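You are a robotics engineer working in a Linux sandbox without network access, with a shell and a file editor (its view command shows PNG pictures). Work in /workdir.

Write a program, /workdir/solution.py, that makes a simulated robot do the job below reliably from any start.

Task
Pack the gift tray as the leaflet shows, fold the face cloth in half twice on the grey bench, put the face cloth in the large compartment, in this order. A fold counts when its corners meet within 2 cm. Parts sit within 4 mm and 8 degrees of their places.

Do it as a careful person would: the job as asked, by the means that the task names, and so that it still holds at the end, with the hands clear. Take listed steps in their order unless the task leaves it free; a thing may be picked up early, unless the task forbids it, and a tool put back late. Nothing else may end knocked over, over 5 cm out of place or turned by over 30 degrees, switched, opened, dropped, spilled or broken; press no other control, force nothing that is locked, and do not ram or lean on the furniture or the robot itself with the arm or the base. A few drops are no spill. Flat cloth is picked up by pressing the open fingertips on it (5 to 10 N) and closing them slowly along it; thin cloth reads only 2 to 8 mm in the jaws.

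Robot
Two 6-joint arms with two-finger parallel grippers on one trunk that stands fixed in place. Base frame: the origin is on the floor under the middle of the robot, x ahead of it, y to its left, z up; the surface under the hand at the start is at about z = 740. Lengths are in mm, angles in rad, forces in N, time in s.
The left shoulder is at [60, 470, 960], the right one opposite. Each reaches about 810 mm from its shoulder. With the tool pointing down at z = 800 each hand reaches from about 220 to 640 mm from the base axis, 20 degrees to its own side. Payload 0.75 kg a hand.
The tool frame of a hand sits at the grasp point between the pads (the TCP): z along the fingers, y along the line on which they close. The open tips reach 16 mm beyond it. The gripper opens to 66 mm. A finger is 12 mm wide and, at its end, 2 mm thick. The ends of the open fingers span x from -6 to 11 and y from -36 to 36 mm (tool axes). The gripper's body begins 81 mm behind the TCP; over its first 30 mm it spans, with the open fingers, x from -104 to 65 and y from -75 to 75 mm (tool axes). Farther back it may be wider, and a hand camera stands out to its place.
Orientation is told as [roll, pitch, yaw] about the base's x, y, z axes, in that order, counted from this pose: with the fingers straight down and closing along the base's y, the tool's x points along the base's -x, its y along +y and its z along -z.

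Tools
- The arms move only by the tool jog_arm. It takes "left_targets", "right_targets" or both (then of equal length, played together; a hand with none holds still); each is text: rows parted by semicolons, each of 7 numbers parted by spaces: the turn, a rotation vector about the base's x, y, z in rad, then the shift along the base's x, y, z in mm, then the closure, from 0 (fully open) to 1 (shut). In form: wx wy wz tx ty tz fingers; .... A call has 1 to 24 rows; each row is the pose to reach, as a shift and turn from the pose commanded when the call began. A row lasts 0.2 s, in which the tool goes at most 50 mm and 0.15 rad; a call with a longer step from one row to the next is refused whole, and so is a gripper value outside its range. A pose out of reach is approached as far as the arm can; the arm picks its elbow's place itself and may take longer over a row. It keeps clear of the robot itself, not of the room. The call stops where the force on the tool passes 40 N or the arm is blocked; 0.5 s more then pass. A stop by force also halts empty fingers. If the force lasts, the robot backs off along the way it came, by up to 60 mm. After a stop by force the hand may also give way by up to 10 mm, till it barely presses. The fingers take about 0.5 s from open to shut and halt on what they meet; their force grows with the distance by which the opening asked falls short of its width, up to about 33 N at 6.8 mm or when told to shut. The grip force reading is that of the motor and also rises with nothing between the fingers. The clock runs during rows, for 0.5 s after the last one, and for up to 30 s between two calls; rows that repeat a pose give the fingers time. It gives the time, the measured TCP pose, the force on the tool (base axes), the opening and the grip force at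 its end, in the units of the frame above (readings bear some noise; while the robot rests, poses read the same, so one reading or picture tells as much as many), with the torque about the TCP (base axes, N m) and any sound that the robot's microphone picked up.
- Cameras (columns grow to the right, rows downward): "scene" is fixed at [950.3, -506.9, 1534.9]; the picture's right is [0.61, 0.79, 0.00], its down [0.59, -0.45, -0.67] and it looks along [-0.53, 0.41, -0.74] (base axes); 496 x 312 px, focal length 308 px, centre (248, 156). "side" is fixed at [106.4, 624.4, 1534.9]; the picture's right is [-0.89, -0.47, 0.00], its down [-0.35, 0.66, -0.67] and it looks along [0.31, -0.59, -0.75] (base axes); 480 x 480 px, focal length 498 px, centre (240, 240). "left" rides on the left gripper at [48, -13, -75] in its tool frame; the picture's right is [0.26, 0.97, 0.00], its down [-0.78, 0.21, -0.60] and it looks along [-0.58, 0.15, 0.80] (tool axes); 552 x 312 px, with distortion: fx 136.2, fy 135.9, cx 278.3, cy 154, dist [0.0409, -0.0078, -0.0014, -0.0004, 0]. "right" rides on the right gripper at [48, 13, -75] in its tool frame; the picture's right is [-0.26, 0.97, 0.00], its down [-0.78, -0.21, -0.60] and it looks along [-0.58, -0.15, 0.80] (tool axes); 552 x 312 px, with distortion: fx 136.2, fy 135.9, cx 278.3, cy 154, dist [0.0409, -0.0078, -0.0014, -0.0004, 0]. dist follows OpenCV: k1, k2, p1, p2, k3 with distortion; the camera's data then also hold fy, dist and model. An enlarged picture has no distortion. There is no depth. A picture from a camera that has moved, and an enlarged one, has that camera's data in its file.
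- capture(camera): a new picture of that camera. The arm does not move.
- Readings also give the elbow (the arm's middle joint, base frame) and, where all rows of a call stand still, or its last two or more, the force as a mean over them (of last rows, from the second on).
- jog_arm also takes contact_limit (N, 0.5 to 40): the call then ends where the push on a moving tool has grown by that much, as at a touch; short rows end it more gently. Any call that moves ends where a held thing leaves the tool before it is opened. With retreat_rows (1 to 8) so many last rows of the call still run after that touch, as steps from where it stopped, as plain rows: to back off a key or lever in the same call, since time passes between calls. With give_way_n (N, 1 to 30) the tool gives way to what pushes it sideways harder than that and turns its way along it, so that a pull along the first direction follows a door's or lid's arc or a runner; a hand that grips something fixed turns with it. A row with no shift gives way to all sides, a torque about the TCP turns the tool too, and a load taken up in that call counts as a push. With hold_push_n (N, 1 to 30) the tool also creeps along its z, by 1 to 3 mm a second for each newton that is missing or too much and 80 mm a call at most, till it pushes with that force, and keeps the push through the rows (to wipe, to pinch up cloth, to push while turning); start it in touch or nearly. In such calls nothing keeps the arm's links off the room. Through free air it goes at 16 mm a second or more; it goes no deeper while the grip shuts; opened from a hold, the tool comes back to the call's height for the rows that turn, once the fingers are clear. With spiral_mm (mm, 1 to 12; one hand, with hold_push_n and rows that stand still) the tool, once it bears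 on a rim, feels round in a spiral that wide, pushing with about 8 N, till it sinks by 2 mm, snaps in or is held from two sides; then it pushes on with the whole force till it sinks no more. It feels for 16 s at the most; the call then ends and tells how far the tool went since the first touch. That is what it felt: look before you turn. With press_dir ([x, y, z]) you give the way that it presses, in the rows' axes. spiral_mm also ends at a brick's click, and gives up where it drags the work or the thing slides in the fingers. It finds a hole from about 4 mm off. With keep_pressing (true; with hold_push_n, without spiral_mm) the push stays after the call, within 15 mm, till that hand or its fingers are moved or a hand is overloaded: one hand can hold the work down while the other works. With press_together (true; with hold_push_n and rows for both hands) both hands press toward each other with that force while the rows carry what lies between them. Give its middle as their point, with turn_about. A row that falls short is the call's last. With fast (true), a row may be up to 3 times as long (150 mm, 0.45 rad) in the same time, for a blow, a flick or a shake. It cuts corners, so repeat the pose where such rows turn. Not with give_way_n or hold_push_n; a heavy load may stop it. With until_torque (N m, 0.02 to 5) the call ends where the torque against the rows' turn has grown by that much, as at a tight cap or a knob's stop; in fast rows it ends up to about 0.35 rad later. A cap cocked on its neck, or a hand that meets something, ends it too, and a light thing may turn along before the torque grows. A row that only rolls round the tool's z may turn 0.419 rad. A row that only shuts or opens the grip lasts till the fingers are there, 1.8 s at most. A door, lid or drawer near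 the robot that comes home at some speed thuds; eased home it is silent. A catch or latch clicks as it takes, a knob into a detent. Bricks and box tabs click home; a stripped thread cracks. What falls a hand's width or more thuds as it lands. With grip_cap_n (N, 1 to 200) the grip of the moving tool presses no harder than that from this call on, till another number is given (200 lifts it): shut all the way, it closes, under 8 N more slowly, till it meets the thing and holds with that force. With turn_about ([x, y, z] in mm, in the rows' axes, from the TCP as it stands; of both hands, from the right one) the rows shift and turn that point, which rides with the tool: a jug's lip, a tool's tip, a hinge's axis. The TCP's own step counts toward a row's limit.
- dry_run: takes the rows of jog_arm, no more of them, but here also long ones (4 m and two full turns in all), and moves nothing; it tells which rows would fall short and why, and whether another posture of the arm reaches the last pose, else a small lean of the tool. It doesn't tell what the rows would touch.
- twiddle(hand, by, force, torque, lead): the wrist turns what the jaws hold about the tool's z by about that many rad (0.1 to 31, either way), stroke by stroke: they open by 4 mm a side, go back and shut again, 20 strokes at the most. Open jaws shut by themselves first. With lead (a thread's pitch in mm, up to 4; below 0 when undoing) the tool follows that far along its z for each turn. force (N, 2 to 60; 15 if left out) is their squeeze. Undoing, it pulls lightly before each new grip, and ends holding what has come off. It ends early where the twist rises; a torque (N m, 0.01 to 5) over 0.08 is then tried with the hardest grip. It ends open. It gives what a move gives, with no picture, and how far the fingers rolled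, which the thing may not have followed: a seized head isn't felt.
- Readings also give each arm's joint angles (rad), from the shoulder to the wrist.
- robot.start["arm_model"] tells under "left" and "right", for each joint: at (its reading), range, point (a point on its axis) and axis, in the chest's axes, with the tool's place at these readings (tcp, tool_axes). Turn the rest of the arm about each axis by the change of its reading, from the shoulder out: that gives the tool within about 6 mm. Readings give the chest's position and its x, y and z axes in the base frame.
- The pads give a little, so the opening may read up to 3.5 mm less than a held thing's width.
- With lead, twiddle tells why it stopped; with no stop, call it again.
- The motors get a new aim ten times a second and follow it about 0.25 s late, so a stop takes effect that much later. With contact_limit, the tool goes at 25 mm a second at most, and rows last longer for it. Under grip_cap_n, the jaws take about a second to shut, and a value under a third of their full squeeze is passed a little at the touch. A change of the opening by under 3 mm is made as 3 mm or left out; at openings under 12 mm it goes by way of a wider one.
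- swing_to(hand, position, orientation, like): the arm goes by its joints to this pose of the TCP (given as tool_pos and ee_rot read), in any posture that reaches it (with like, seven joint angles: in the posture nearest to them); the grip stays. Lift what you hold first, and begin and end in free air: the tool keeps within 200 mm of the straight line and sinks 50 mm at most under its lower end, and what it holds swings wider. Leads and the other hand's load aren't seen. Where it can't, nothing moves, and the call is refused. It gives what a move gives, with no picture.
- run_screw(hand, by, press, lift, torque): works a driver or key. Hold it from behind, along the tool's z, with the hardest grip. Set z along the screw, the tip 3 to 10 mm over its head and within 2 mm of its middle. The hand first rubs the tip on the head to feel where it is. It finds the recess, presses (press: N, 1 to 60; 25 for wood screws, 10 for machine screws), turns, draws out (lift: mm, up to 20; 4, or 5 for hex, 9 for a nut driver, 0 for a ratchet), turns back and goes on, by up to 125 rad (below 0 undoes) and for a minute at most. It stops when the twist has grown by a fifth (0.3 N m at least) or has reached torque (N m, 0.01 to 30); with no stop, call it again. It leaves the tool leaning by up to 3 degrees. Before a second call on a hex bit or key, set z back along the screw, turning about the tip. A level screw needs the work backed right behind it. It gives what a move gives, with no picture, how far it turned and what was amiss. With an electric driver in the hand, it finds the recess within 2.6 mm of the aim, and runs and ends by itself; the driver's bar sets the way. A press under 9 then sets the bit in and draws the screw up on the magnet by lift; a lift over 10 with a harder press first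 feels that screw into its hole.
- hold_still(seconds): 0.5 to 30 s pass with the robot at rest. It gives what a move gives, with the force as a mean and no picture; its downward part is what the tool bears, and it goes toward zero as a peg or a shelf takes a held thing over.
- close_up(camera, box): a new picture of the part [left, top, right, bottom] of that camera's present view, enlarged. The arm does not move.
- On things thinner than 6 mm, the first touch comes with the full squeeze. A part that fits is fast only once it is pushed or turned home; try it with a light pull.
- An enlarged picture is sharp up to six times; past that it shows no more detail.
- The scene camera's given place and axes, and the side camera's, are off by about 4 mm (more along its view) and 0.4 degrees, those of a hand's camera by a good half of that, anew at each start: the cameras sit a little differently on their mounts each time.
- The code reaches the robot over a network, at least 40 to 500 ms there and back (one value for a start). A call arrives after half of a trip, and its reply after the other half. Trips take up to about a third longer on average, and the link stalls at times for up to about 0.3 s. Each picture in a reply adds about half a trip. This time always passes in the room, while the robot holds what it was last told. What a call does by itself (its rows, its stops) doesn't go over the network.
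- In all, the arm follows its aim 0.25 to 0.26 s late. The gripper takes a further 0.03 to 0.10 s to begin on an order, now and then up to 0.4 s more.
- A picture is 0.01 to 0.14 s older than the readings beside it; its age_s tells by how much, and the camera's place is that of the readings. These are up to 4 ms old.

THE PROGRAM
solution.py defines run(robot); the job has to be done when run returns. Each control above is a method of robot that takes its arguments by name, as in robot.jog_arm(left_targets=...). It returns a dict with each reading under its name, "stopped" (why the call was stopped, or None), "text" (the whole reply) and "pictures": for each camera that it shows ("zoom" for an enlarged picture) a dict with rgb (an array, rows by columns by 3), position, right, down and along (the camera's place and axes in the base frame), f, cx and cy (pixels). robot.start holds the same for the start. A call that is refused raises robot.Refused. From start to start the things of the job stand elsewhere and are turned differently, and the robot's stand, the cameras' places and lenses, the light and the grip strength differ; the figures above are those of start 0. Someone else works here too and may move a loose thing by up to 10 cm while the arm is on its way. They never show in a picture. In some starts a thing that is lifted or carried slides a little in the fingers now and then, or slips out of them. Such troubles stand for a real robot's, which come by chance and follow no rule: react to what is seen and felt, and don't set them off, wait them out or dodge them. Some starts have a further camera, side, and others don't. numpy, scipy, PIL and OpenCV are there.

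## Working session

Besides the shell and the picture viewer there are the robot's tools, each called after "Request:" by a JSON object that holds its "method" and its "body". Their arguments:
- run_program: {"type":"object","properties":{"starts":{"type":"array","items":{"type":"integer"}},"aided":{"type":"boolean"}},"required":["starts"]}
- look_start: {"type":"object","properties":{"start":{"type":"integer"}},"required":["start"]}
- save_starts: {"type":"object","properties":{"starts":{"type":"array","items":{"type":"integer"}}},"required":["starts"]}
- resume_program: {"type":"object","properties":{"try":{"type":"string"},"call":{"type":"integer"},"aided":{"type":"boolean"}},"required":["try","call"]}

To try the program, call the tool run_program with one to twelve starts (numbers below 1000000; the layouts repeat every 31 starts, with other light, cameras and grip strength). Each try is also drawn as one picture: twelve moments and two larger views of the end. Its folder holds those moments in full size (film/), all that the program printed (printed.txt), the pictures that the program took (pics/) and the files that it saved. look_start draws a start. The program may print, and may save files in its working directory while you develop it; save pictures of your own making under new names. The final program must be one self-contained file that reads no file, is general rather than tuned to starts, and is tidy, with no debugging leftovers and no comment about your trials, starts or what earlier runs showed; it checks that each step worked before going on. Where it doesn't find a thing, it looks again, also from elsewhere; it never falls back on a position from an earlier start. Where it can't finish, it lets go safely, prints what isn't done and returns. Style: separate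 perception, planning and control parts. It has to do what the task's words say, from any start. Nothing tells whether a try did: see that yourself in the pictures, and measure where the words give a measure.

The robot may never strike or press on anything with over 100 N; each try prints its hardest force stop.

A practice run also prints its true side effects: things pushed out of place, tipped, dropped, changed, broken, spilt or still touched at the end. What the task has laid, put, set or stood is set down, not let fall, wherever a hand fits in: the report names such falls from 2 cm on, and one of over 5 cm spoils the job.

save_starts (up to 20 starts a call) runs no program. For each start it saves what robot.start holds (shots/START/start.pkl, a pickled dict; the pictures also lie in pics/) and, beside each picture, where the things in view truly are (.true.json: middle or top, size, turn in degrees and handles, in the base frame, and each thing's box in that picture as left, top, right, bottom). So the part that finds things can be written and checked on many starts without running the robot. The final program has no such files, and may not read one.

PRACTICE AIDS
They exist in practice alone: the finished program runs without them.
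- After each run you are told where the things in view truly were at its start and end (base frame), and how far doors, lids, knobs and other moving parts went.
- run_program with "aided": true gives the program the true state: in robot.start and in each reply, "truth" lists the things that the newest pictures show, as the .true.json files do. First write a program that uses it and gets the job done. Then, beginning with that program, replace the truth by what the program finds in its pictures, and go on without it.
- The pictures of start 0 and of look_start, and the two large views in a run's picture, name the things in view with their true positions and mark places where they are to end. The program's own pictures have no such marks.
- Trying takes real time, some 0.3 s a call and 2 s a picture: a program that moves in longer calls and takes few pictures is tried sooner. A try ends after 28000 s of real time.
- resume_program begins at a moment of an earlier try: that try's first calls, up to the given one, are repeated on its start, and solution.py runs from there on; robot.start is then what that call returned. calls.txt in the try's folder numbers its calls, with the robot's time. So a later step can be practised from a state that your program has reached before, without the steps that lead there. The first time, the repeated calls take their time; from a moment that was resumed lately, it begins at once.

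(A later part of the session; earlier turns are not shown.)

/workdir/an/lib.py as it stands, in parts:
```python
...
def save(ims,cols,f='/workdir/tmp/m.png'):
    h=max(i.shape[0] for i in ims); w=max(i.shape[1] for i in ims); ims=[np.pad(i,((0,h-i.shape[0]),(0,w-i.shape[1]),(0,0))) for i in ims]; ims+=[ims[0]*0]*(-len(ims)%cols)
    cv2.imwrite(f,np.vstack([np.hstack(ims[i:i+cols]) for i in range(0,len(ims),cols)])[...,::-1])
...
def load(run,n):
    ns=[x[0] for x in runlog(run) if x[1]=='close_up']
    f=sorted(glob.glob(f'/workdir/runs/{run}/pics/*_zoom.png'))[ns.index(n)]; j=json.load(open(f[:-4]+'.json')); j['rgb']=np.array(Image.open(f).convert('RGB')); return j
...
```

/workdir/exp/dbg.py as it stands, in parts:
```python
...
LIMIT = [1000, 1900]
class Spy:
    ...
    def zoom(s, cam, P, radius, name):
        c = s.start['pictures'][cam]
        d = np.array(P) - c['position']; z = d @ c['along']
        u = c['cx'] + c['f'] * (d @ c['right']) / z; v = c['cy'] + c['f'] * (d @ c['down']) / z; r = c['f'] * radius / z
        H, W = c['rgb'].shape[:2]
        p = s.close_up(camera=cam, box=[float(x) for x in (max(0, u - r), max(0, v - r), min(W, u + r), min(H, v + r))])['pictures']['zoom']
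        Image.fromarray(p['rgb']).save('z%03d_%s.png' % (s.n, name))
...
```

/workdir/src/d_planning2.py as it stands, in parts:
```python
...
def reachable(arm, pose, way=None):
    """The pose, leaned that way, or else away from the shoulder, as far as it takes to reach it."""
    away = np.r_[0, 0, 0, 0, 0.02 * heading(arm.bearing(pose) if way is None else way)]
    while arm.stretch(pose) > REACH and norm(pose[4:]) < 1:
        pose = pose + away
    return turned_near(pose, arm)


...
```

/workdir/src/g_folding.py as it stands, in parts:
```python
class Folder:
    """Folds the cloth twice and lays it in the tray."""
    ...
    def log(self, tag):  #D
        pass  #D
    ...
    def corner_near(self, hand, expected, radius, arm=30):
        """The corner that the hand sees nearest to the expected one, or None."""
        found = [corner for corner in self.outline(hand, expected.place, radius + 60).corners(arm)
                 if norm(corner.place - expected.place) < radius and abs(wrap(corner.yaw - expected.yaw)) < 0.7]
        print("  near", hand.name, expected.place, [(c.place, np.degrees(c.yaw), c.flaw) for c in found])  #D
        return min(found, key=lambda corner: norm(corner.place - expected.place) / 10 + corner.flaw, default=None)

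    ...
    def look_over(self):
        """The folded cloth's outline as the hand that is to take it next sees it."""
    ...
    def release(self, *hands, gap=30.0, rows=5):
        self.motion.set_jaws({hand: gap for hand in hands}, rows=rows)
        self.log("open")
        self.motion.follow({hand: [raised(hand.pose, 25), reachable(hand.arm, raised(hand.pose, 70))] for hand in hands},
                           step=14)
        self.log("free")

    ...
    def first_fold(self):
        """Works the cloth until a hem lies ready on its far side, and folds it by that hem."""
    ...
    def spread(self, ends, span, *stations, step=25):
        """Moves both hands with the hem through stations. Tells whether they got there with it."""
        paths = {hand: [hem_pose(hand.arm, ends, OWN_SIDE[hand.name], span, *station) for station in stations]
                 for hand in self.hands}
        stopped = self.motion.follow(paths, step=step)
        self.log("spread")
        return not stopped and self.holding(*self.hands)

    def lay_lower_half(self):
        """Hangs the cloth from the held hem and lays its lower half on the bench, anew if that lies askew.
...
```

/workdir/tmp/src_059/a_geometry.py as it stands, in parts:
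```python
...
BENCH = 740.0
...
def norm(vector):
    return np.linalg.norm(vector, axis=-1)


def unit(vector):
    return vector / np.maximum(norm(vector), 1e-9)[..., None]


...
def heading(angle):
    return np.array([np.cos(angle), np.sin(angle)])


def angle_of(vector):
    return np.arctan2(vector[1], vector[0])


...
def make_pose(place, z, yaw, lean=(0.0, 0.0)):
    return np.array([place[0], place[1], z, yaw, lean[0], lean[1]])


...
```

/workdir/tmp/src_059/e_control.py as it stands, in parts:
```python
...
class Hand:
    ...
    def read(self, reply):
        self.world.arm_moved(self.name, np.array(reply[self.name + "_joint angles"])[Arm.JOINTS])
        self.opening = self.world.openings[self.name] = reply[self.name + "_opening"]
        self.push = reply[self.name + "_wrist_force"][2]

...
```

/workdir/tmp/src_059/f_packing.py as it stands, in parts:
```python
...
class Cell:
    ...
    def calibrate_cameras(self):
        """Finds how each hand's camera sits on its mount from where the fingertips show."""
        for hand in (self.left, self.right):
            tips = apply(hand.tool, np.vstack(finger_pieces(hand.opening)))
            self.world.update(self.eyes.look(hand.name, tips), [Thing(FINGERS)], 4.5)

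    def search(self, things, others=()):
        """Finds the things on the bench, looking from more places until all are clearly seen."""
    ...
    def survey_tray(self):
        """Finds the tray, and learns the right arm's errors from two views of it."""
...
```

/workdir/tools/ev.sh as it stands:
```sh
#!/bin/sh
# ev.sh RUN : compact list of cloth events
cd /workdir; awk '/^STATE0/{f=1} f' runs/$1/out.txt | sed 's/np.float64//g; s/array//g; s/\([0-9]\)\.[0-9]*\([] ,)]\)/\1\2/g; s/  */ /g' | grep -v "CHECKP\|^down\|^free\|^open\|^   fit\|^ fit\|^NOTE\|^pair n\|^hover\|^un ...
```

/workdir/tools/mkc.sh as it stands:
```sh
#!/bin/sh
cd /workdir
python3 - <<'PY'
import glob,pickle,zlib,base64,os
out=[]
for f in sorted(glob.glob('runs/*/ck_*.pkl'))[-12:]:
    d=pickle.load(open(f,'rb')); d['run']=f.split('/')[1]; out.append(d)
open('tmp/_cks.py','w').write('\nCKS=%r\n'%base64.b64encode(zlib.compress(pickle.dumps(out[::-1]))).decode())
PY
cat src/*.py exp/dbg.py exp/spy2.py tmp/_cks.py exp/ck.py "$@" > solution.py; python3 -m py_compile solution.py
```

```bash
cd /workdir; cat an/f1.py; python3 an/f1.py '060*' 2>&1 | cut -c1-220; W=200 tools/ev.sh 060_start100 | tail -42 | head -30
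```

```text
import sys,glob,re,pickle,numpy as np
sys.argv,pats=sys.argv[:1],sys.argv[1:]
exec(open('an/tab.py').read())
def hands(l):
    return {m[0]:(np.array([float(x) for x in m[1].split()]),float(m[2])) for m in re.findall(r'\| ([lr]) \[([^\]]*)\] o([\d.]+)',l)}
for pat in pats:
  for run in sorted(glob.glob('/workdir/runs/'+pat)):
    try: T,ev=states(run)
    except Exception: continue
    tags=[e[0] for e in ev]
    if 'STATE1' not in tags: continue
    s1=tags.index('STATE1'); op=max(k for k in range(s1) if tags[k]=='open'); sp=op-1
    C=T[ev[s1][1]][0]; L=np.argsort(C[:,1]); r=L[:2][np.argsort(C[L[:2],2])]; l=L[2:][np.argsort(C[L[2:],2])]; a,d,b,c=l[0],l[1],r[0],r[1]
    S=T[ev[sp][1]][0]; H=hands(ev[sp][2]); B=T[ev[sp-1][1]][0]
    txt=open(run+'/out.txt').read(); seg=txt[:txt.index(ev[sp][2])]
    near={h:re.findall(r'near %s .*?\[\(array\(\[ *([-\d.]+) *, *([-\d.]+)'%h,seg) for h in('left','right')}
    eL=np.array(near['left'][-1],float)-B[a,:2]; eR=np.array(near['right'][-1],float)-B[b,:2]
    hl=H['l'][0]-[*eL,0]; hr=H['r'][0]-[*eR,0]
    print('%-11s L %s R %s| left o%.1f flag %s over %s lowmove %s | right o%.1f flag %s over %s lowmove %s| span %d hem %d z %d %d'%(run[-11:],fmt(C[d]-C[a]),fmt(C[c]-C[b]),H['l'][1],'%3d,%3d,%3d'%tuple(S[d]-hl),fmt(C[d]-hl),fmt(C[a]-B[a]),H['r'][1],'%3d,%3d,%3d'%tuple(S[c]-hr),fmt(C[c]-hr),fmt(C[b]-B[b]),np.linalg.norm((hl-hr)[:2]),np.linalg.norm((C[d]-C[c])[:2]),C[d,2]-740,C[c,2]-740))
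60_start100 L   2,-13 R  -7,  4| left o3.4 flag  11,  4, 13 over  20, 14 lowmove   4,  0 | right o3.2 flag  14, -1,  5 over   5,-37 lowmove   0,  0| span 207 hem 258 z 13 18
60_start102 L  -5, -7 R  -2, 13| left o3.0 flag   9,  3,  0 over  10, 21 lowmove   1,  0 | right o3.4 flag   9, -3,  3 over  12,-27 lowmove   1,  1| span 207 hem 255 z 13 18
60_start110 L  -9,  4 R   8, 14| left o3.7 flag  12,  0, -3 over   8, 29 lowmove   1, -1 | right o3.7 flag  14,  0,  2 over  23,-25 lowmove   0,  1| span 210 hem 266 z 9 8
60_start111 L  -6, -1 R  -1,  8| left o2.7 flag   8,  1, 15 over  17, 21 lowmove   4, -2 | right o3.2 flag  12, -2,  7 over   8,-36 lowmove   0,  0| span 205 hem 263 z 15 15
60_start113 L  -4,  0 R   5, 13| left o3.6 flag  17, -1,  0 over  16, 24 lowmove   2, -1 | right o3.1 flag  11,  0,  7 over  13,-28 lowmove   0,  1| span 208 hem 260 z 10 14
60_start116 L  -7,  0 R   0, 10| left o3.0 flag   9,  5, 12 over  12, 26 lowmove   2,  0 | right o4.0 flag  12, -2,  8 over  12,-32 lowmove   0,  0| span 205 hem 263 z 14 16
60_start118 L  -4,  3 R   3,  9| left o3.1 flag   6,  5, 16 over  18, 25 lowmove   5, -4 | right o3.1 flag  13, -2,  7 over  13,-32 lowmove   0,  0| span 206 hem 263 z 14 14
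60_start119 L  -8, -2 R  -3,  8| left o2.7 flag  11,  0,  9 over  15, 21 lowmove   4, -2 | right o3.4 flag  10, -1,  3 over   8,-31 lowmove   1,  1| span 211 hem 264 z 14 16
60_start493 L   1, -6 R   1,  8| left o4.0 flag  11,  5, 18 over  21, 18 lowmove   4, -2 | right o3.1 flag  11, -2,  7 over  12,-33 lowmove   0,  1| span 206 hem 258 z 16 16
060_start93 L  -8,  1 R   7, 12| left o3.0 flag   6,  3, 16 over  10, 28 lowmove   1,  0 | right o5.2 flag  16,  0,  2 over  19,-28 lowmove   0,  1| span 207 hem 263 z 15 10
060_start97 L  -3,-13 R -10,  4| left o2.3 flag  13,  2,  9 over  15, 13 lowmove   1,  0 | right o2.6 flag   9, -2,  8 over   1,-37 lowmove   0,  1| span 207 hem 257 z 15 18
060_start99 L  -5, -7 R  -3,  7| left o2.2 flag  17,  6, 12 over  14, 20 lowmove   1,  0 | right o3.0 flag  12, -2,  7 over   9,-36 lowmove   1,  2| span 203 hem 259 z 15 12
pinched n395 t514 [[449 116 747] [391 28 743] [470 -101 750] [519 110 744]] 0 798 | r [465 -87 743] o3 Fz9
aside n396 t517 [[449 115 749] [390 29 743] [476 -97 759] [519 110 744]] 0 796 | r [462 -89 755] o3 Fz-4
 near left [520 113] [[516 115] -169 0]
 near left [516 115] [[516 114] -170 0]
STOP 408 stopped in row 3 left hand: the held thing left the tool; the commanded pose is now the measured one
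pinched n409 t539 [[448 115 748] [390 29 743] [477 -97 763] [521 104 757]] 0 794 | l [505 102 743] o3 Fz2 | r [462 -88 759] o3 Fz-0
HEM n409 t539 [[448 115 748] [390 29 743] [477 -97 763] [521 104 757]] 0 794 | l [505 102 743] o3 Fz2 | r [462 -88 759] o3 Fz-0
spread n411 t543 [[436 111 762] [388 28 742] [435 -101 866] [437 82 878]] 0 878 | l [423 80 863] o3 Fz-2 | r [421 -98 858 ] o3 Fz-4
spread n412 t546 [[482 142 820] [467 -123 825] [501 -104 1059] [490 117 1069]] 0 1069 | l [ 478 117 1052] o3 Fz-4 | r [ 488 -100 1050] o3 Fz-6
spread n413 t549 [[396 137 743] [407 -137 743] [299 -110 874] [279 106 879]] 0 879 | l [269 100 864] o3 Fz2 | r [ 286 -108 864] o3 Fz3
spread n414 t551 [[396 138 743] [407 -137 743] [356 -121 839] [351 106 847]] 0 847 | l [344 102 829] o3 Fz2 | r [ 346 -118 827] o3 Fz3
 near right [ 409 -143] [[ 408  -138] 91 0]
 near left [409 128] [[396  138] -176 0]
spread n417 t554 [[396 137 743] [407 -137 743] [353 -105 828] [338 113 835]] 0 835 | l [327 107 818] o3 Fz2 | r [ 340 -103 818] o3 Fz3
spread n418 t556 [[396 138 743] [407 -137 743] [397 -100 791] [379 115 799]] 0 799 | l [366 110 783] o3 Fz2 | r [383 -99 783] o3 Fz2
 near right [ 408 -138] [[ 407  -137] 92 0]
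 near left [396 138] [[394 138] -176 0]
spread n421 t558 [[400 138 743] [407 -137 743] [409 -97 763] [394 116 771]] 0 771 | l [380 111 757] o3 Fz2 | r [395 -96 757] o3 Fz2
 box 39241 [144 286] 1.0
STATE1 n428 t572 [[400 138 743] [407 -137 743] [400 -133 758] [402 125 753]] 0 759 | r [344 -1 990 ] o66 Fz-6
 first [ 337 -143] 90.4341700824387
 first [ 337 -143] 90.4341700824387
pinched n439 t586 [[399 130 743] [401 -147 743] [394 -144 765] [402 117 753]] 0 767 | r [ 338 -120 745] o9 Fz8
 flap 32 19 9.6
arc n440 t590 [[399 125 743] [377 -38 845] [393 -6 875] [402 112 753]] 0 884 | r [335 6 852 ] o8 Fz-2
 last [335 117 ]
 flap 31 19 8.5
arc n442 t593 [399 125 743] rel [[4 -13 10] [-13 -67 42] [-6 -35 51]] 0 804 SPREAD 68 | r [336 89 764] o8 Fz2
 box 21954 [153 150] 1.0
STATE2 n450 t609 [400 125 743] rel [[4 -13 5] [-4 7 13] [11 -13 19]] 0 782 SPREAD 25 
```

```bash
cd /workdir; python3 an/tab.py '05[5678]*' | cut -c1-150
```

```text
055_start47  f1 L  -4,  0 R  -4, 13 | pin dy  -8  -5  -5 off  13 o 6.8  4.2 |  -3, -1 -13, 11  -9, -5 S17 |  -3, -1 -13,  8  -7, -9 S18
056_start51  f1 L  -3, -5 R -10,  7 | pin dy -11  -9  -1 off  15 o 6.9  6.2 |  -2, -3 -16, 17  -7,  5 S24 |  -4, -1 -21, 10  -9, -1 S23
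057_start31  f1 L  -5,  1 R   2, 11 | pin dy -11 -15 -17 off   9 o 8.3  7.0 |  -4,  2   2, 13   2,  5 S13
057_start33  f1 L  -3,  5 R   6, 13 | pin dy  -8 -13 -12 off  14 o 8.2  7.3
057_start39  f1 L  -7,  1 R   3, 11 | pin dy  -9 -13 -17 off   7 o 8.2  7.4 |  -6,  2   1, 10   1,  2 S11
057_start41  f1 L   4, -9 R  -3,  6 | pin dy -10 -13 -13 off   6 o10.0 10.4 |   4, -8  -7, 18   2,  1 S28 |   4, -3  -7, 18   5, -1 S24
057_start43  f1 L  -8,  5 R   7, 13 | pin dy  -8 -12 -12 off  13 o 7.8  7.0 |  -6,  6   4,  6   1,  3 S10 |  -6,  7   1,  7   3, -1 S12
057_start44  f1 L   0,  3 R   8, 17 | pin dy -10 -14 -15 off  16 o 7.3  6.2
057_start45  f1 L  -3,  4 R   4, 11 | pin dy -11 -14 -16 off   9 o 7.3  6.6 |  -3,  5   5,  2   3, -6 S13 |  -4,  5   2,  3   5,-10 S17
057_start46  f1 L  -6,  5 R   7, 13 | pin dy -11 -17 -20 off  10 o 8.1  6.8 |  -6,  5   0, 12  -3,  7 S12 |  -5,  8   1, 10  -1,  1 S10
057_start48  f1 L   2, -7 R  -2, 17 | pin dy -11 -15 -20 off  12 o 8.6  6.3 |   2, -6   0,  8   0,  0 S14
057_start52  f1 L  -7, -6 R  -7,  7 | pin dy  -9 -10 -12 off   5 o 8.4  7.2 |  -7, -6  -4, 13   7, -8 S24 |  -6, -5  -9,  9  12,-13 S30
057_start53  f1 L   1, -6 R  -8, 11 | pin dy -11 -12 -16 off   7 o 7.6  6.7 |   2, -5   0, 14   9,  1 S19 |   0, -1  -4, 13   8, -4 S21
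057_start68  f1 L  -3,  1 R   2, 14 | pin dy  -9 -11 -17 off   8 o 7.0  5.9 |  -2,  1  -1,  6  -2, -1 S 7 |  -3,  3  -3,  5   1, -7 S13
058_start55  f1 L -10,  4 R   3, 13 | pin dy  -8 -12 -14 off  11 o 7.5  7.0 |  -9,  4  -1, 12  -3,  8 S12 |  -8,  8  -1, 10   0,  1 S11
058_start56  f1 L -12,  0 R   3, 13 | pin dy -10 -15 -14 off  14 o 8.4  6.5 | -12,  2   1,  2  -1, -1 S13 | -11,  4  -1,  3   2, -8 S18
058_start57  f1 L -10, -4 R   2, 16 | pin dy  -8  -9  -9 off  16 o 8.0  7.4 | -12,  0  -2, -3  -5,  2 S12 | -11, -9  -2,-16  -1,-13 S16
058_start58  f1 L  -7,  3 R   2, 13 | pin dy -12 -15 -18 off  10 o 7.3  6.3 |  -6,  3   1,  9   1,  4 S 9 |  -6,  5   0,  9   5,  0 S12
058_start60  f1 L -13,  3 R   2, 15 | pin dy -12 -15 -14 off  16 o 8.6  7.0 | -12,  4  -4,  6  -9,  5 S13 | -10,  6  -4,  7  -3, -2 S12
058_start62  f1 L  -8, -2 R   6, 21 | pin dy  -8 -10 -10 off  21 o 7.3  6.6 |  -8,  0   6,  4  -4,  4 S15 |  -9,  3   6, -2   0, -2 S16
058_start63  f1 L  -8,  2 R  -4, 23 | pin dy  -7 -10 -12 off  21 o 7.4  6.3 |  -8,  2  -4,  6  -4, -1 S 8 |  -7,  5  -4,  5   2, -9 S17
058_start69  f1 L  -9, -2 R   1, 13 | pin dy -10 -16 -16 off  13 o 8.6  7.0 |  -7,  0   2,  2   0,  0 S 9 |  -8,  4   1,  4   1, -4 S12
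058_start71  f1 L  -9, 22 R  -2, 36 | pin dy -13  13  -8 off  15 o 7.4  7.0 | -10, 24 -62, 13 -59, 27 S65 | -12, 29 -64,  7 -53, 29 S64
```

```bash
cd /workdir; cat > an/lastlook.py <<'EOF'
import sys,glob,re,pickle,numpy as np
from PIL import Image,ImageDraw
rows=[]
for r in sys.argv[1:]:
    run='runs/'+r; L=open(run+'/out.txt').read().split('\n')
    n1=[int(re.search(r'n(\d+)',l).group(1)) for l in L if l.startswith('STATE1')][0]
    fs=sorted([(int(f.split('/v')[1].split('_')[0]),f) for f in glob.glob(run+'/v*.pkl')]); fs=[f for n,f in fs if n<=n1]
    sel=[fs[-2],fs[-3],fs[-1]]
    row=[]
    for f in sel:
        rgb=pickle.load(open(f,'rb'))[0]; im=Image.fromarray((255*(rgb/255)**.8).astype(np.uint8)); im=im.resize((im.width*380//im.height,380)); ImageDraw.Draw(im).text((3,3),f[5:],fill=(255,0,0)); row.append(im)
    rows.append(row)
W=max(sum(i.width for i in r) for r in rows); M=Image.new('RGB',(W,380*len(rows)))
for k,r in enumerate(rows):
    x=0
    for i in r: M.paste(i,(x,380*k)); x+=i.width
M.save('tmp/m.png'); print(M.size)
EOF
python3 an/lastlook.py 060_start100 060_start97 060_start93 060_start110
```

```text
(1995, 1520)
```

View /workdir/tmp/m.png

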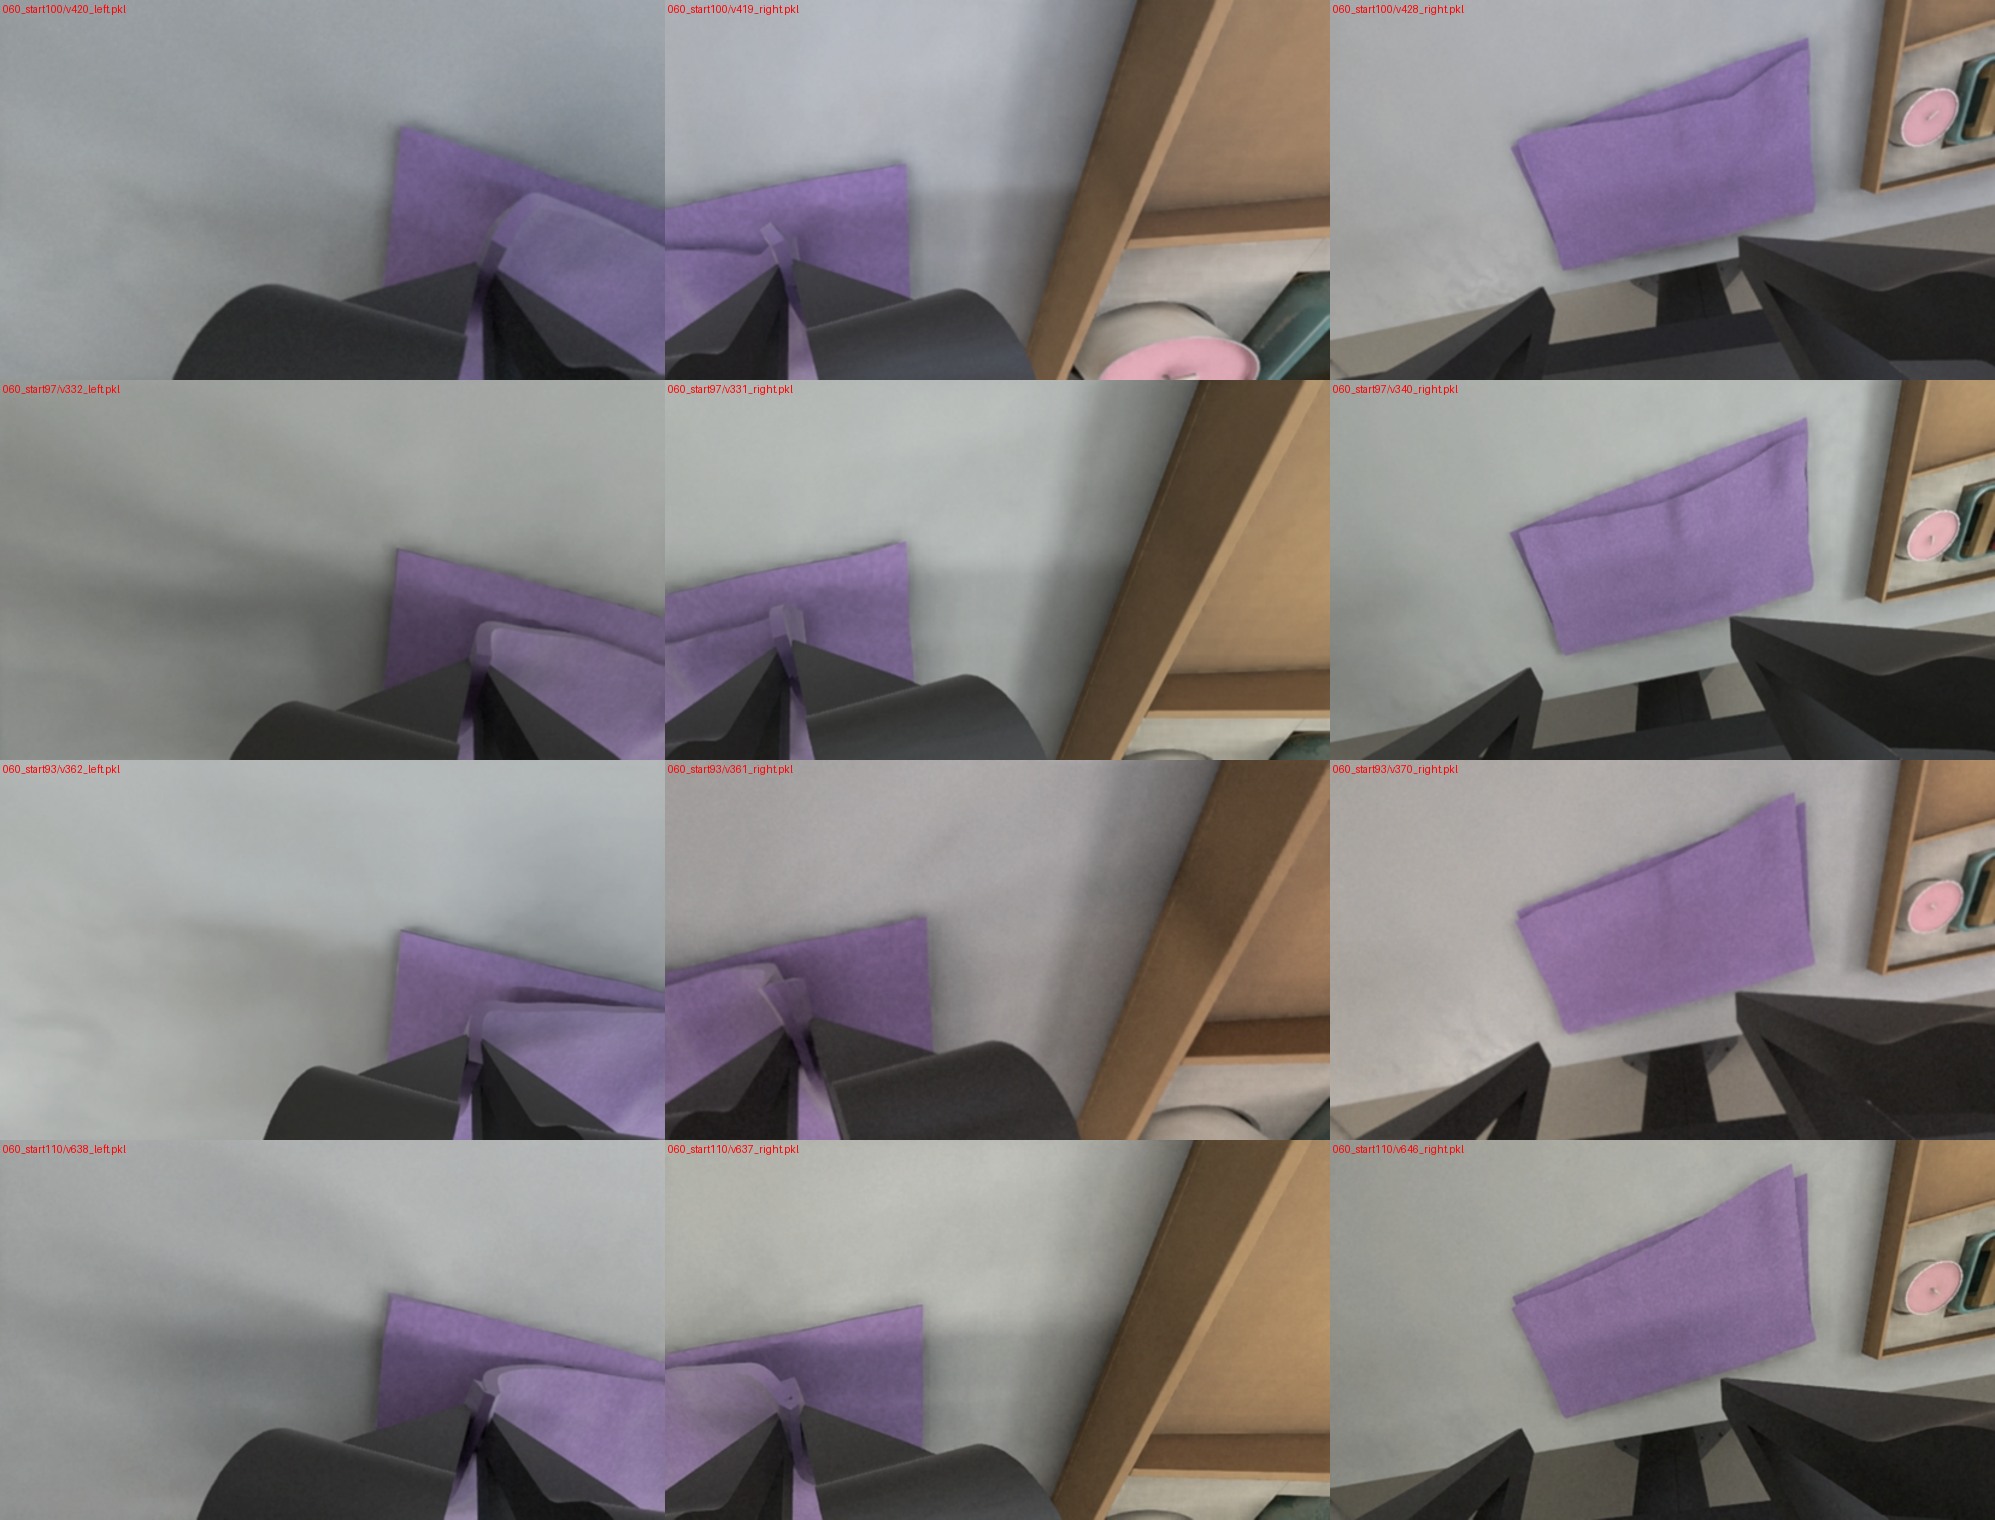

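```bash
cd /workdir; ls exp tmp/src_* -d; ls exp; grep -l -i "stretch\b\|taut" exp/*.py | head; grep -l -i "taut\|^stretch" runs/*/out.txt runs/*/printed.txt 2>/dev/null | head -20; for d in tmp/src_*; do echo $d $(grep -h "HEM, INSIDE, SPAN" $d/*.py); done
```

```text
exp
tmp/src_051
tmp/src_052
tmp/src_053
tmp/src_056
tmp/src_058
tmp/src_059
tmp/src_A
tmp/src_v1
_state.py
base.py
c1.py
c2.py
c3.py
c4.py
c5.py
ck.py
dbg.py
e1.py
e2.py
e3.py
e4.py
e5.py
f1.py
f2.py
f3.py
f4.py
f5.py
f6.py
g1.py
g2.py
g3.py
p1.py
p2.py
p3.py
p4.py
res.py
spy2.py
exp/res.py
runs/047_start14/out.txt
tmp/src_051 HEM, INSIDE, SPAN, BIAS, PRESS = 16.0, 8.0, 208.0, 6.0, 11.0
tmp/src_052 HEM, INSIDE, SPAN, BIAS, PRESS = 16.0, 8.0, 208.0, 6.0, 11.0
tmp/src_053 HEM, INSIDE, SPAN, BIAS, PRESS = 16.0, 8.0, 208.0, 6.0, 11.0
tmp/src_056 HEM, INSIDE, SPAN, BIAS, PRESS = 16.0, 8.0, 208.0, 6.0, 11.0
tmp/src_058 HEM, INSIDE, SPAN, PRESS = 16.0, 8.0, 208.0, 11.0
tmp/src_059 HEM, INSIDE, SPAN, PRESS = 16.0, 8.0, 208.0, 11.0
tmp/src_A
tmp/src_v1
```

```bash
cd /workdir; cat exp/res.py; grep -i -B2 -A12 "taut\|^stretch" runs/047_start14/out.txt | cut -c1-200 | head -50; cat exp/g2.py exp/f6.py | head -70; python3 an/f1.py '05[578]*' | cut -c1-190
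```

```text
def resumed(robot,name):
    sys.stdout=open('out.txt','w')
    b=Spy(robot); now=robot.start; s,off=STATES[name]
    for p in s['pictures'].values(): p['rgb']=np.zeros(p['rgb'],np.uint8); 
    for p in s['pictures'].values():
        for k in('position','right','down','along'): p[k]=np.array(p[k])
    b.start=s; cell=Cell(b); w=cell.world
    for h in HANDS:
        w.belief.mean[w.belief.blocks[h,'joints']]=np.radians(off[h][0]); w.belief.mean[w.belief.blocks[h,'mount'][:3]]=off[h][1]
    r=b.hold_still(seconds=0.5)
    for h in cell.motion.hands.values(): h.read(r); h.gap=66. if h.opening>64 else 0. if h.opening<15 else h.opening
    return b,cell
class X:
    def __init__(s,robot,name):
        s.b,s.cell=resumed(robot,name); s.m=s.cell.motion; s.L,s.R=s.cell.left,s.cell.right; s.w=s.cell.world
    def cor(s,tag=''):
        c=s.b.thing('face cloth'); C=np.array(c['own_corners']); l=s.b.last
        print('%-9s n%d t%.0f'%(tag,s.b.n,s.b.t),C.astype(int).tolist(),c['lies_open'],c['top_z'],*[ '| %s %s o%.1f Fz%.0f'%(h.name[0],h.pose.round(1)[:3],h.opening,l[h.name+'_wrist_force'][2]) for h in (s.L,s.R) if h.pose[2]<1000 or h.opening<30]); sys.stdout.flush(); return C
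    def shot(s,name,P=(420,0,780),r=230,cams=('scene','side')):
        for c in cams:
            if c in s.b.start['pictures']: s.b.zoom(c,P,r,name+'_'+c[:2])
    def eye(s,h,name):
        v=s.cell.eyes.look(h.name); Image.fromarray(v.rgb.clip(0,255).astype(np.uint8)).save('z%03d_%s.png'%(s.b.n,name))
        pickle.dump((v.rgb.astype(np.uint8),s.w.camera(v),v.focal,v.centre,v.truth),open('v%03d_%s.pkl'%(s.b.n,name),'wb')); return v
    def pinch(s,h,p,gap=44,depth=6,rows=8,tag='pinch',hover=25):
        m=s.m; p=p.copy(); p[2]=BENCH+hover
        s.cell.travel(h,raised(p,40),gap); m.follow({h:[p]},step=20); m.settle({h:p},2,2)
        q=p.copy(); q[2]=BENCH-depth
        m.follow({h:[q]},step=8,press=True); s.cor(tag+' dn'); print('   lateral',(h.pose-q))
        m.set_jaws({h:0},rows=rows); m.set_jaws({h:0}); return s.cor(tag)
def guarded(f):
    def run(robot):
        x=X(robot,STATE)
        try: f(x,x.m,x.L,x.R,x.cell)
        except Exception:
            import traceback; traceback.print_exc(file=sys.stdout)
        x.b.done()
    return run
STATE='010_start15'
def reachable(h,p,d=None):
    p=p.copy(); d=heading(h.arm.bearing(p)) if d is None else d
    while h.arm.stretch(p)>REACH and norm(p[4:])<1: p[4:]+=0.02*d
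    return p
STOP 4 stopped in row 2 (left hand): the force on the tool changed by as much as was asked; the commanded pose now lies on the row's line, as far along as the tool got
spread   n4 t482 [[476, 122, 821], [454, -142, 839], [489, -114, 1077], [467, 106, 1090]] 0.24 1090.0 | l [ 470.3  101.8 1069.7] o2.9 Fz-0 | r [ 468.8 -101.9 1073. ] o4.1 Fz3
  taut 203.71095435253028 [[1.4, -1.0, -0.3], [4.8, 4.6, 3.1]]
spread   n5 t484 [[518, 125, 795], [495, -141, 810], [533, -114, 1048], [508, 108, 1063]] 0.23 1063.0 | l [ 511.7  104.5 1042.8] o2.9 Fz-6 | r [ 512.8 -101.6 1044.3] o4.1 Fz-7
spread   n7 t490 [[455, 131, 744], [442, -144, 744], [409, -112, 833], [389, 103, 849]] 0.51 849.0 | l [392.  100.3 829.7] o2.9 Fz2 | r [ 391.3 -102.3  827.6] o4.1 Fz1
  near right [ 449.24 -135.91] [(array([ 444.7 , -137.44]), np.float64(86.70827797188086), np.float64(0.49700687195359955))]
  near left [449.24 136.09] [(array([455.24, 133.09]), np.float64(-180.0000143692819), np.float64(0.02354380397957101))]
spread   n10 t492 [[455, 131, 744], [442, -144, 744], [434, -115, 786], [424, 106, 803]] 0.51 803.0 | l [423.6 102.5 782.8] o2.9 Fz2 | r [ 415.1 -103.8  784.3] o4.1 Fz1
  near right [ 444.7  -137.44] [(array([ 443.77, -137.14]), np.float64(85.68404517285629), np.float64(0.5228079907230831))]
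  near left [455.24 133.09] [(array([456.84, 131.93]), np.float64(177.99776283150436), np.float64(0.32368778772053225))]
spread   n13 t494 [[466, 130, 744], [445, -145, 744], [462, -116, 756], [457, 103, 777]] 0.5 777.0 | l [455.1  99.5 757.3] o2.9 Fz1 | r [ 443.2 -104.6  757.2] o4.1 Fz2
  hem right 13.397419390625297
  hem left 16.258247881497194
spread   n16 t497 [[462, 134, 744], [446, -140, 745], [449, -106, 756], [444, 112, 779]] 0.51 779.0 | l [441.6 109.5 759. ] o2.9 Fz2 | r [431.1 -95.4 758.1] o3.9 Fz2
open     n17 t499 [[462, 134, 744], [446, -142, 744], [447, -119, 759], [445, 121, 779]] 0.52 779.0 | l [443.3 109.3 759.6] o29.8 Fz2 | r [430.6 -95.  756.7] o29.8 Fz1
@staged
def run(cell,stage):
    f=Folder(cell); L,R=cell.left,cell.right
    if stage=='hem': f.fold_once(); f.folds=1
    else: f.folds=1+(stage=='twice'); f.centre=f.site-[68,-68*(f.folds-1)]
    if f.folds==1:
        o=f.look_over(); f.log('STATE1'); assert f.fold_twice(o); f.folds=2
    o=f.look_over(); f.log('STATE2'); f.stow(*o.box()); cell.rest(R); f.log('STATE2')
_log=Folder.log
def _log2(s,tag):
    _log(s,tag)
    if tag=='HEM': ck_dump(s.cell,'hem')
    if tag in('scooped',):
        h=min(s.hands,key=lambda h:h.pose[2]); v=s.motion.robot.close_up(camera=h.name,box=[150,60,420,260])['pictures']['zoom']; Image.fromarray(v['rgb']).save('z%03d_%s.png'%(s.motion.robot.n,tag))
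    if tag in('stow','STATE1','STATE2','FAILED','pair','hung'):
        c=[x for x in s.motion.robot.truth or [] if x['name']=='face cloth']
        shot(s.cell,tag,c[0]['centre'] if c else (*(s.site if s.centre is None else s.centre),760),260 if tag in('FAILED','hung') else 200)
Folder.log=_log2
def _after(name,stage):
    g=getattr(Folder,name)
    def h(s,*a):
        r=g(s,*a)
        if r: ck_dump(s.cell,stage)
        return r
    setattr(Folder,name,h)
_after('fold_once','once'); _after('fold_twice','twice')
def _log3(s,tag):
    _log2(s,tag)
    if s.folds==1 and tag in('pinched','open','free'):
        h=min(s.hands,key=lambda h:h.pose[2]); print('   pose',h.pose)
        v=s.motion.robot.close_up(camera=h.name,box=[120,20,440,260])['pictures']['zoom']; Image.fromarray(v['rgb']).save('z%03d_%s.png'%(s.motion.robot.n,tag))
Folder.log=_log3
@staged
def run(cell,stage):
    f=Folder(cell); L,R=cell.left,cell.right; m=cell.motion
    c0,c3=np.array([440.,-107]),np.array([296.5,-93]); S=c0+AL*(c3-c0); fw=angle_of(c0-c3)+np.pi/2
    def PP(S,fw,a,z,l,side=0): return reachable(R.arm,make_pose(S+a*heading(fw)+side*heading(fw-np.pi/2),BENCH+z,fw-np.pi/2,l*heading(fw)))
    P=lambda *k:PP(S,fw,*k)
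    a0=-OUT+GAP/2*np.cos(LEAN); z0=GAP/2*np.sin(LEAN)
    p=P(a0,z0+35,LEAN); cell.travel(R,p,GAP); m.settle({R:p},2)
    for h in (0,-4,-8):
        m.follow({R:[P(a0,z0+h,LEAN)]},step=10,press=True); f.log('down')
        if R.pose[2]-BENCH-z0-h>4: break
    a0+=PUSH; m.follow({R:[P(a0,z0+h+2,LEAN)]},step=5,press=True); f.log('push'); shot(cell,'push',(*S,750),90)
    N=7; ks=np.arange(1,N+1)/N; gs=GAP+(12-GAP)*ks
    m.follow({R:[P(a0+SH*k,g/2*np.sin(LEAN)+h,LEAN) for k,g in zip(ks,gs)]},step=30,press=True,gaps={R:12.}); m.set_jaws({R:0.},rows=2); f.log('pinched'); shot(cell,'pinch',(*S,750),90)
    a0+=SH
    tray=cell.world.place_of(cell.tray); tf=yaw_of(tray)+np.pi/2; G=apply(tray,LARGE_COMPARTMENT)[:2]+(a0-73)*heading(tf)+(AL-.5)*146*heading(tf+np.pi/2)
    Q=lambda *k:PP(G,tf,*k)
    cell.go(R,[P(a0-10,50,.7),P(a0-20,H,.7,30),Q(190,H,.7,-15),Q(150,H,.7)],step=18); f.log('over'); shot(cell,'over',(*Q(190,0,0)[:2],770),150)
    cell.go(R,[Q(*k) for k in DOWN],step=14); f.log('low'); shot(cell,'low',(*(G+50*heading(tf)),760),150)
    m.set_jaws({R:OPEN},rows=5); f.log('open')
    cell.go(R,[drawn_back(R.pose,35),raised(drawn_back(R.pose,50),50)],step=14); shot(cell,'end',(*(G+50*heading(tf)),760),150); f.log('END')Traceback (most recent call last):
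  File "/workdir/an/f1.py", line 12, in <module>
    s1=tags.index('STATE1'); op=max(k for k in range(s1) if tags[k]=='open'); sp=op-1
                                ~~~^^^^^^^^^^^^^^^^^^^^^^^^^^^^^^^^^^^^^^^^^
ValueError: max() iterable argument is empty
```

```bash
cd /workdir; python3 - <<'EOF'
import glob,json,numpy as np
for s in range(31):
    th={}
    for f in glob.glob('shots/%d/pics/*.true.json'%s):
        d=json.load(open(f)); d=d if isinstance(d,list) else d.get('things',d)
        for t in d:
            c=t.get('centre') or t.get('top') or t.get('middle'); th[t['name']+str(np.round(c[0]))]=(t['name'],c)
    if not th: continue
    comp=[c for n,c in th.values() if n=='large compartment']
    if not comp: print(s,'?'); continue
    tx,ty=comp[0][0]-50,comp[0][1]; sy=max(-50,ty+295); sx=tx-15
    r={'soap dish':55,'slatted rack':48,'guest soap':38,'tea light':19}
    d=[np.linalg.norm(np.maximum(abs(np.array(c[:2])-[sx-70,sy])-[90,140],0))-r[n] for n,c in th.values() if n in r]
    print(s,round(min(d)),end=' | ')
EOF
```

```text
0 -15 | 1 -55 | 2 67 | 3 26 | 4 19 | 5 -52 | 6 7 | 7 -6 | 8 -55 | 9 -55 | 10 -55 | 11 81 | 12 -55 | 13 -19 | 14 -55 | 15 69 | 16 -19 | 17 -29 | 18 -18 | 19 -55 | 20 -7 | 21 -19 | 22 -15 | 23 -55 | 24 -37 | 25 -19 | 26 63 | 27 -25 | 28 112 | 29 31 | 30 -38 | 
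```

```bash
cd /workdir; cat > exp/g4.py <<'EOF'
LIMIT[:]=[450,800]
TILT=[0.25]
def hem_pose(arm, ends, side, span, back, height, lean):
    line = unit(ends[1] - ends[0]); backward = angle_of(line) + np.pi / 2
    place = (ends[0] + ends[1] + side * span * line) / 2 + back * heading(backward)
    return reachable(arm, make_pose(place, BENCH + height, backward, -TILT[0] * side * line - lean * heading(backward)))
BASE=((150,100,.2),(100,100,.2),(70,80,.2)); HIGH=((150,120,.2),(110,125,.2),(70,100,.2))
VARS=[(208,.25,BASE),(208,.55,BASE),(208,.25,HIGH),(218,.25,BASE),(228,.25,BASE)]
@staged
def run(cell,stage):
    f=Folder(cell); L,R=cell.left,cell.right; b=cell.motion.robot
    cell.calibrate_cameras(); cell.survey_tray()
    def fo():
        f.log('HEM'); lower=f.lay_lower_half()
        if lower is None: return False
        ends=lambda: f.BIAS+[c.place for c in lower]
        for k,(span,tilt,st) in enumerate(VARS):
            if k: f.spread(ends(),VARS[k-1][0],(28,45,.1),(70,85,.2),(110,115,.2),step=20)
            TILT[0]=tilt
            if not(f.spread(ends(),span+4*(span<210),*st,step=20) and f.spread(ends(),span,(28,45,.1),step=12)): return True
            lower=[f.corner_near(h,c,30,26) or c for h,c in zip(f.hands,lower)]
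            if not f.spread(ends(),span,(16,17,0),step=12): return True
            f.log('VAR%d'%k); print('  Fy',b.last['left_wrist_force'],b.last['right_wrist_force'])
            b.zoom('scene',(*(ends().mean(axis=0)-[30,0]),750),165,'V%d'%k)
        f.release(*f.hands); f.centre=ends().mean(axis=0)-[68,0]; f.folds=1
        b.zoom('scene',(*(ends().mean(axis=0)-[30,0]),750),165,'V5')
        f.look_over(); f.log('STATE1'); return True
    f.fold_once=fo
    f.first_fold()
EOF
tools/mkc.sh exp/g4.py
```

```text
(no output)
```

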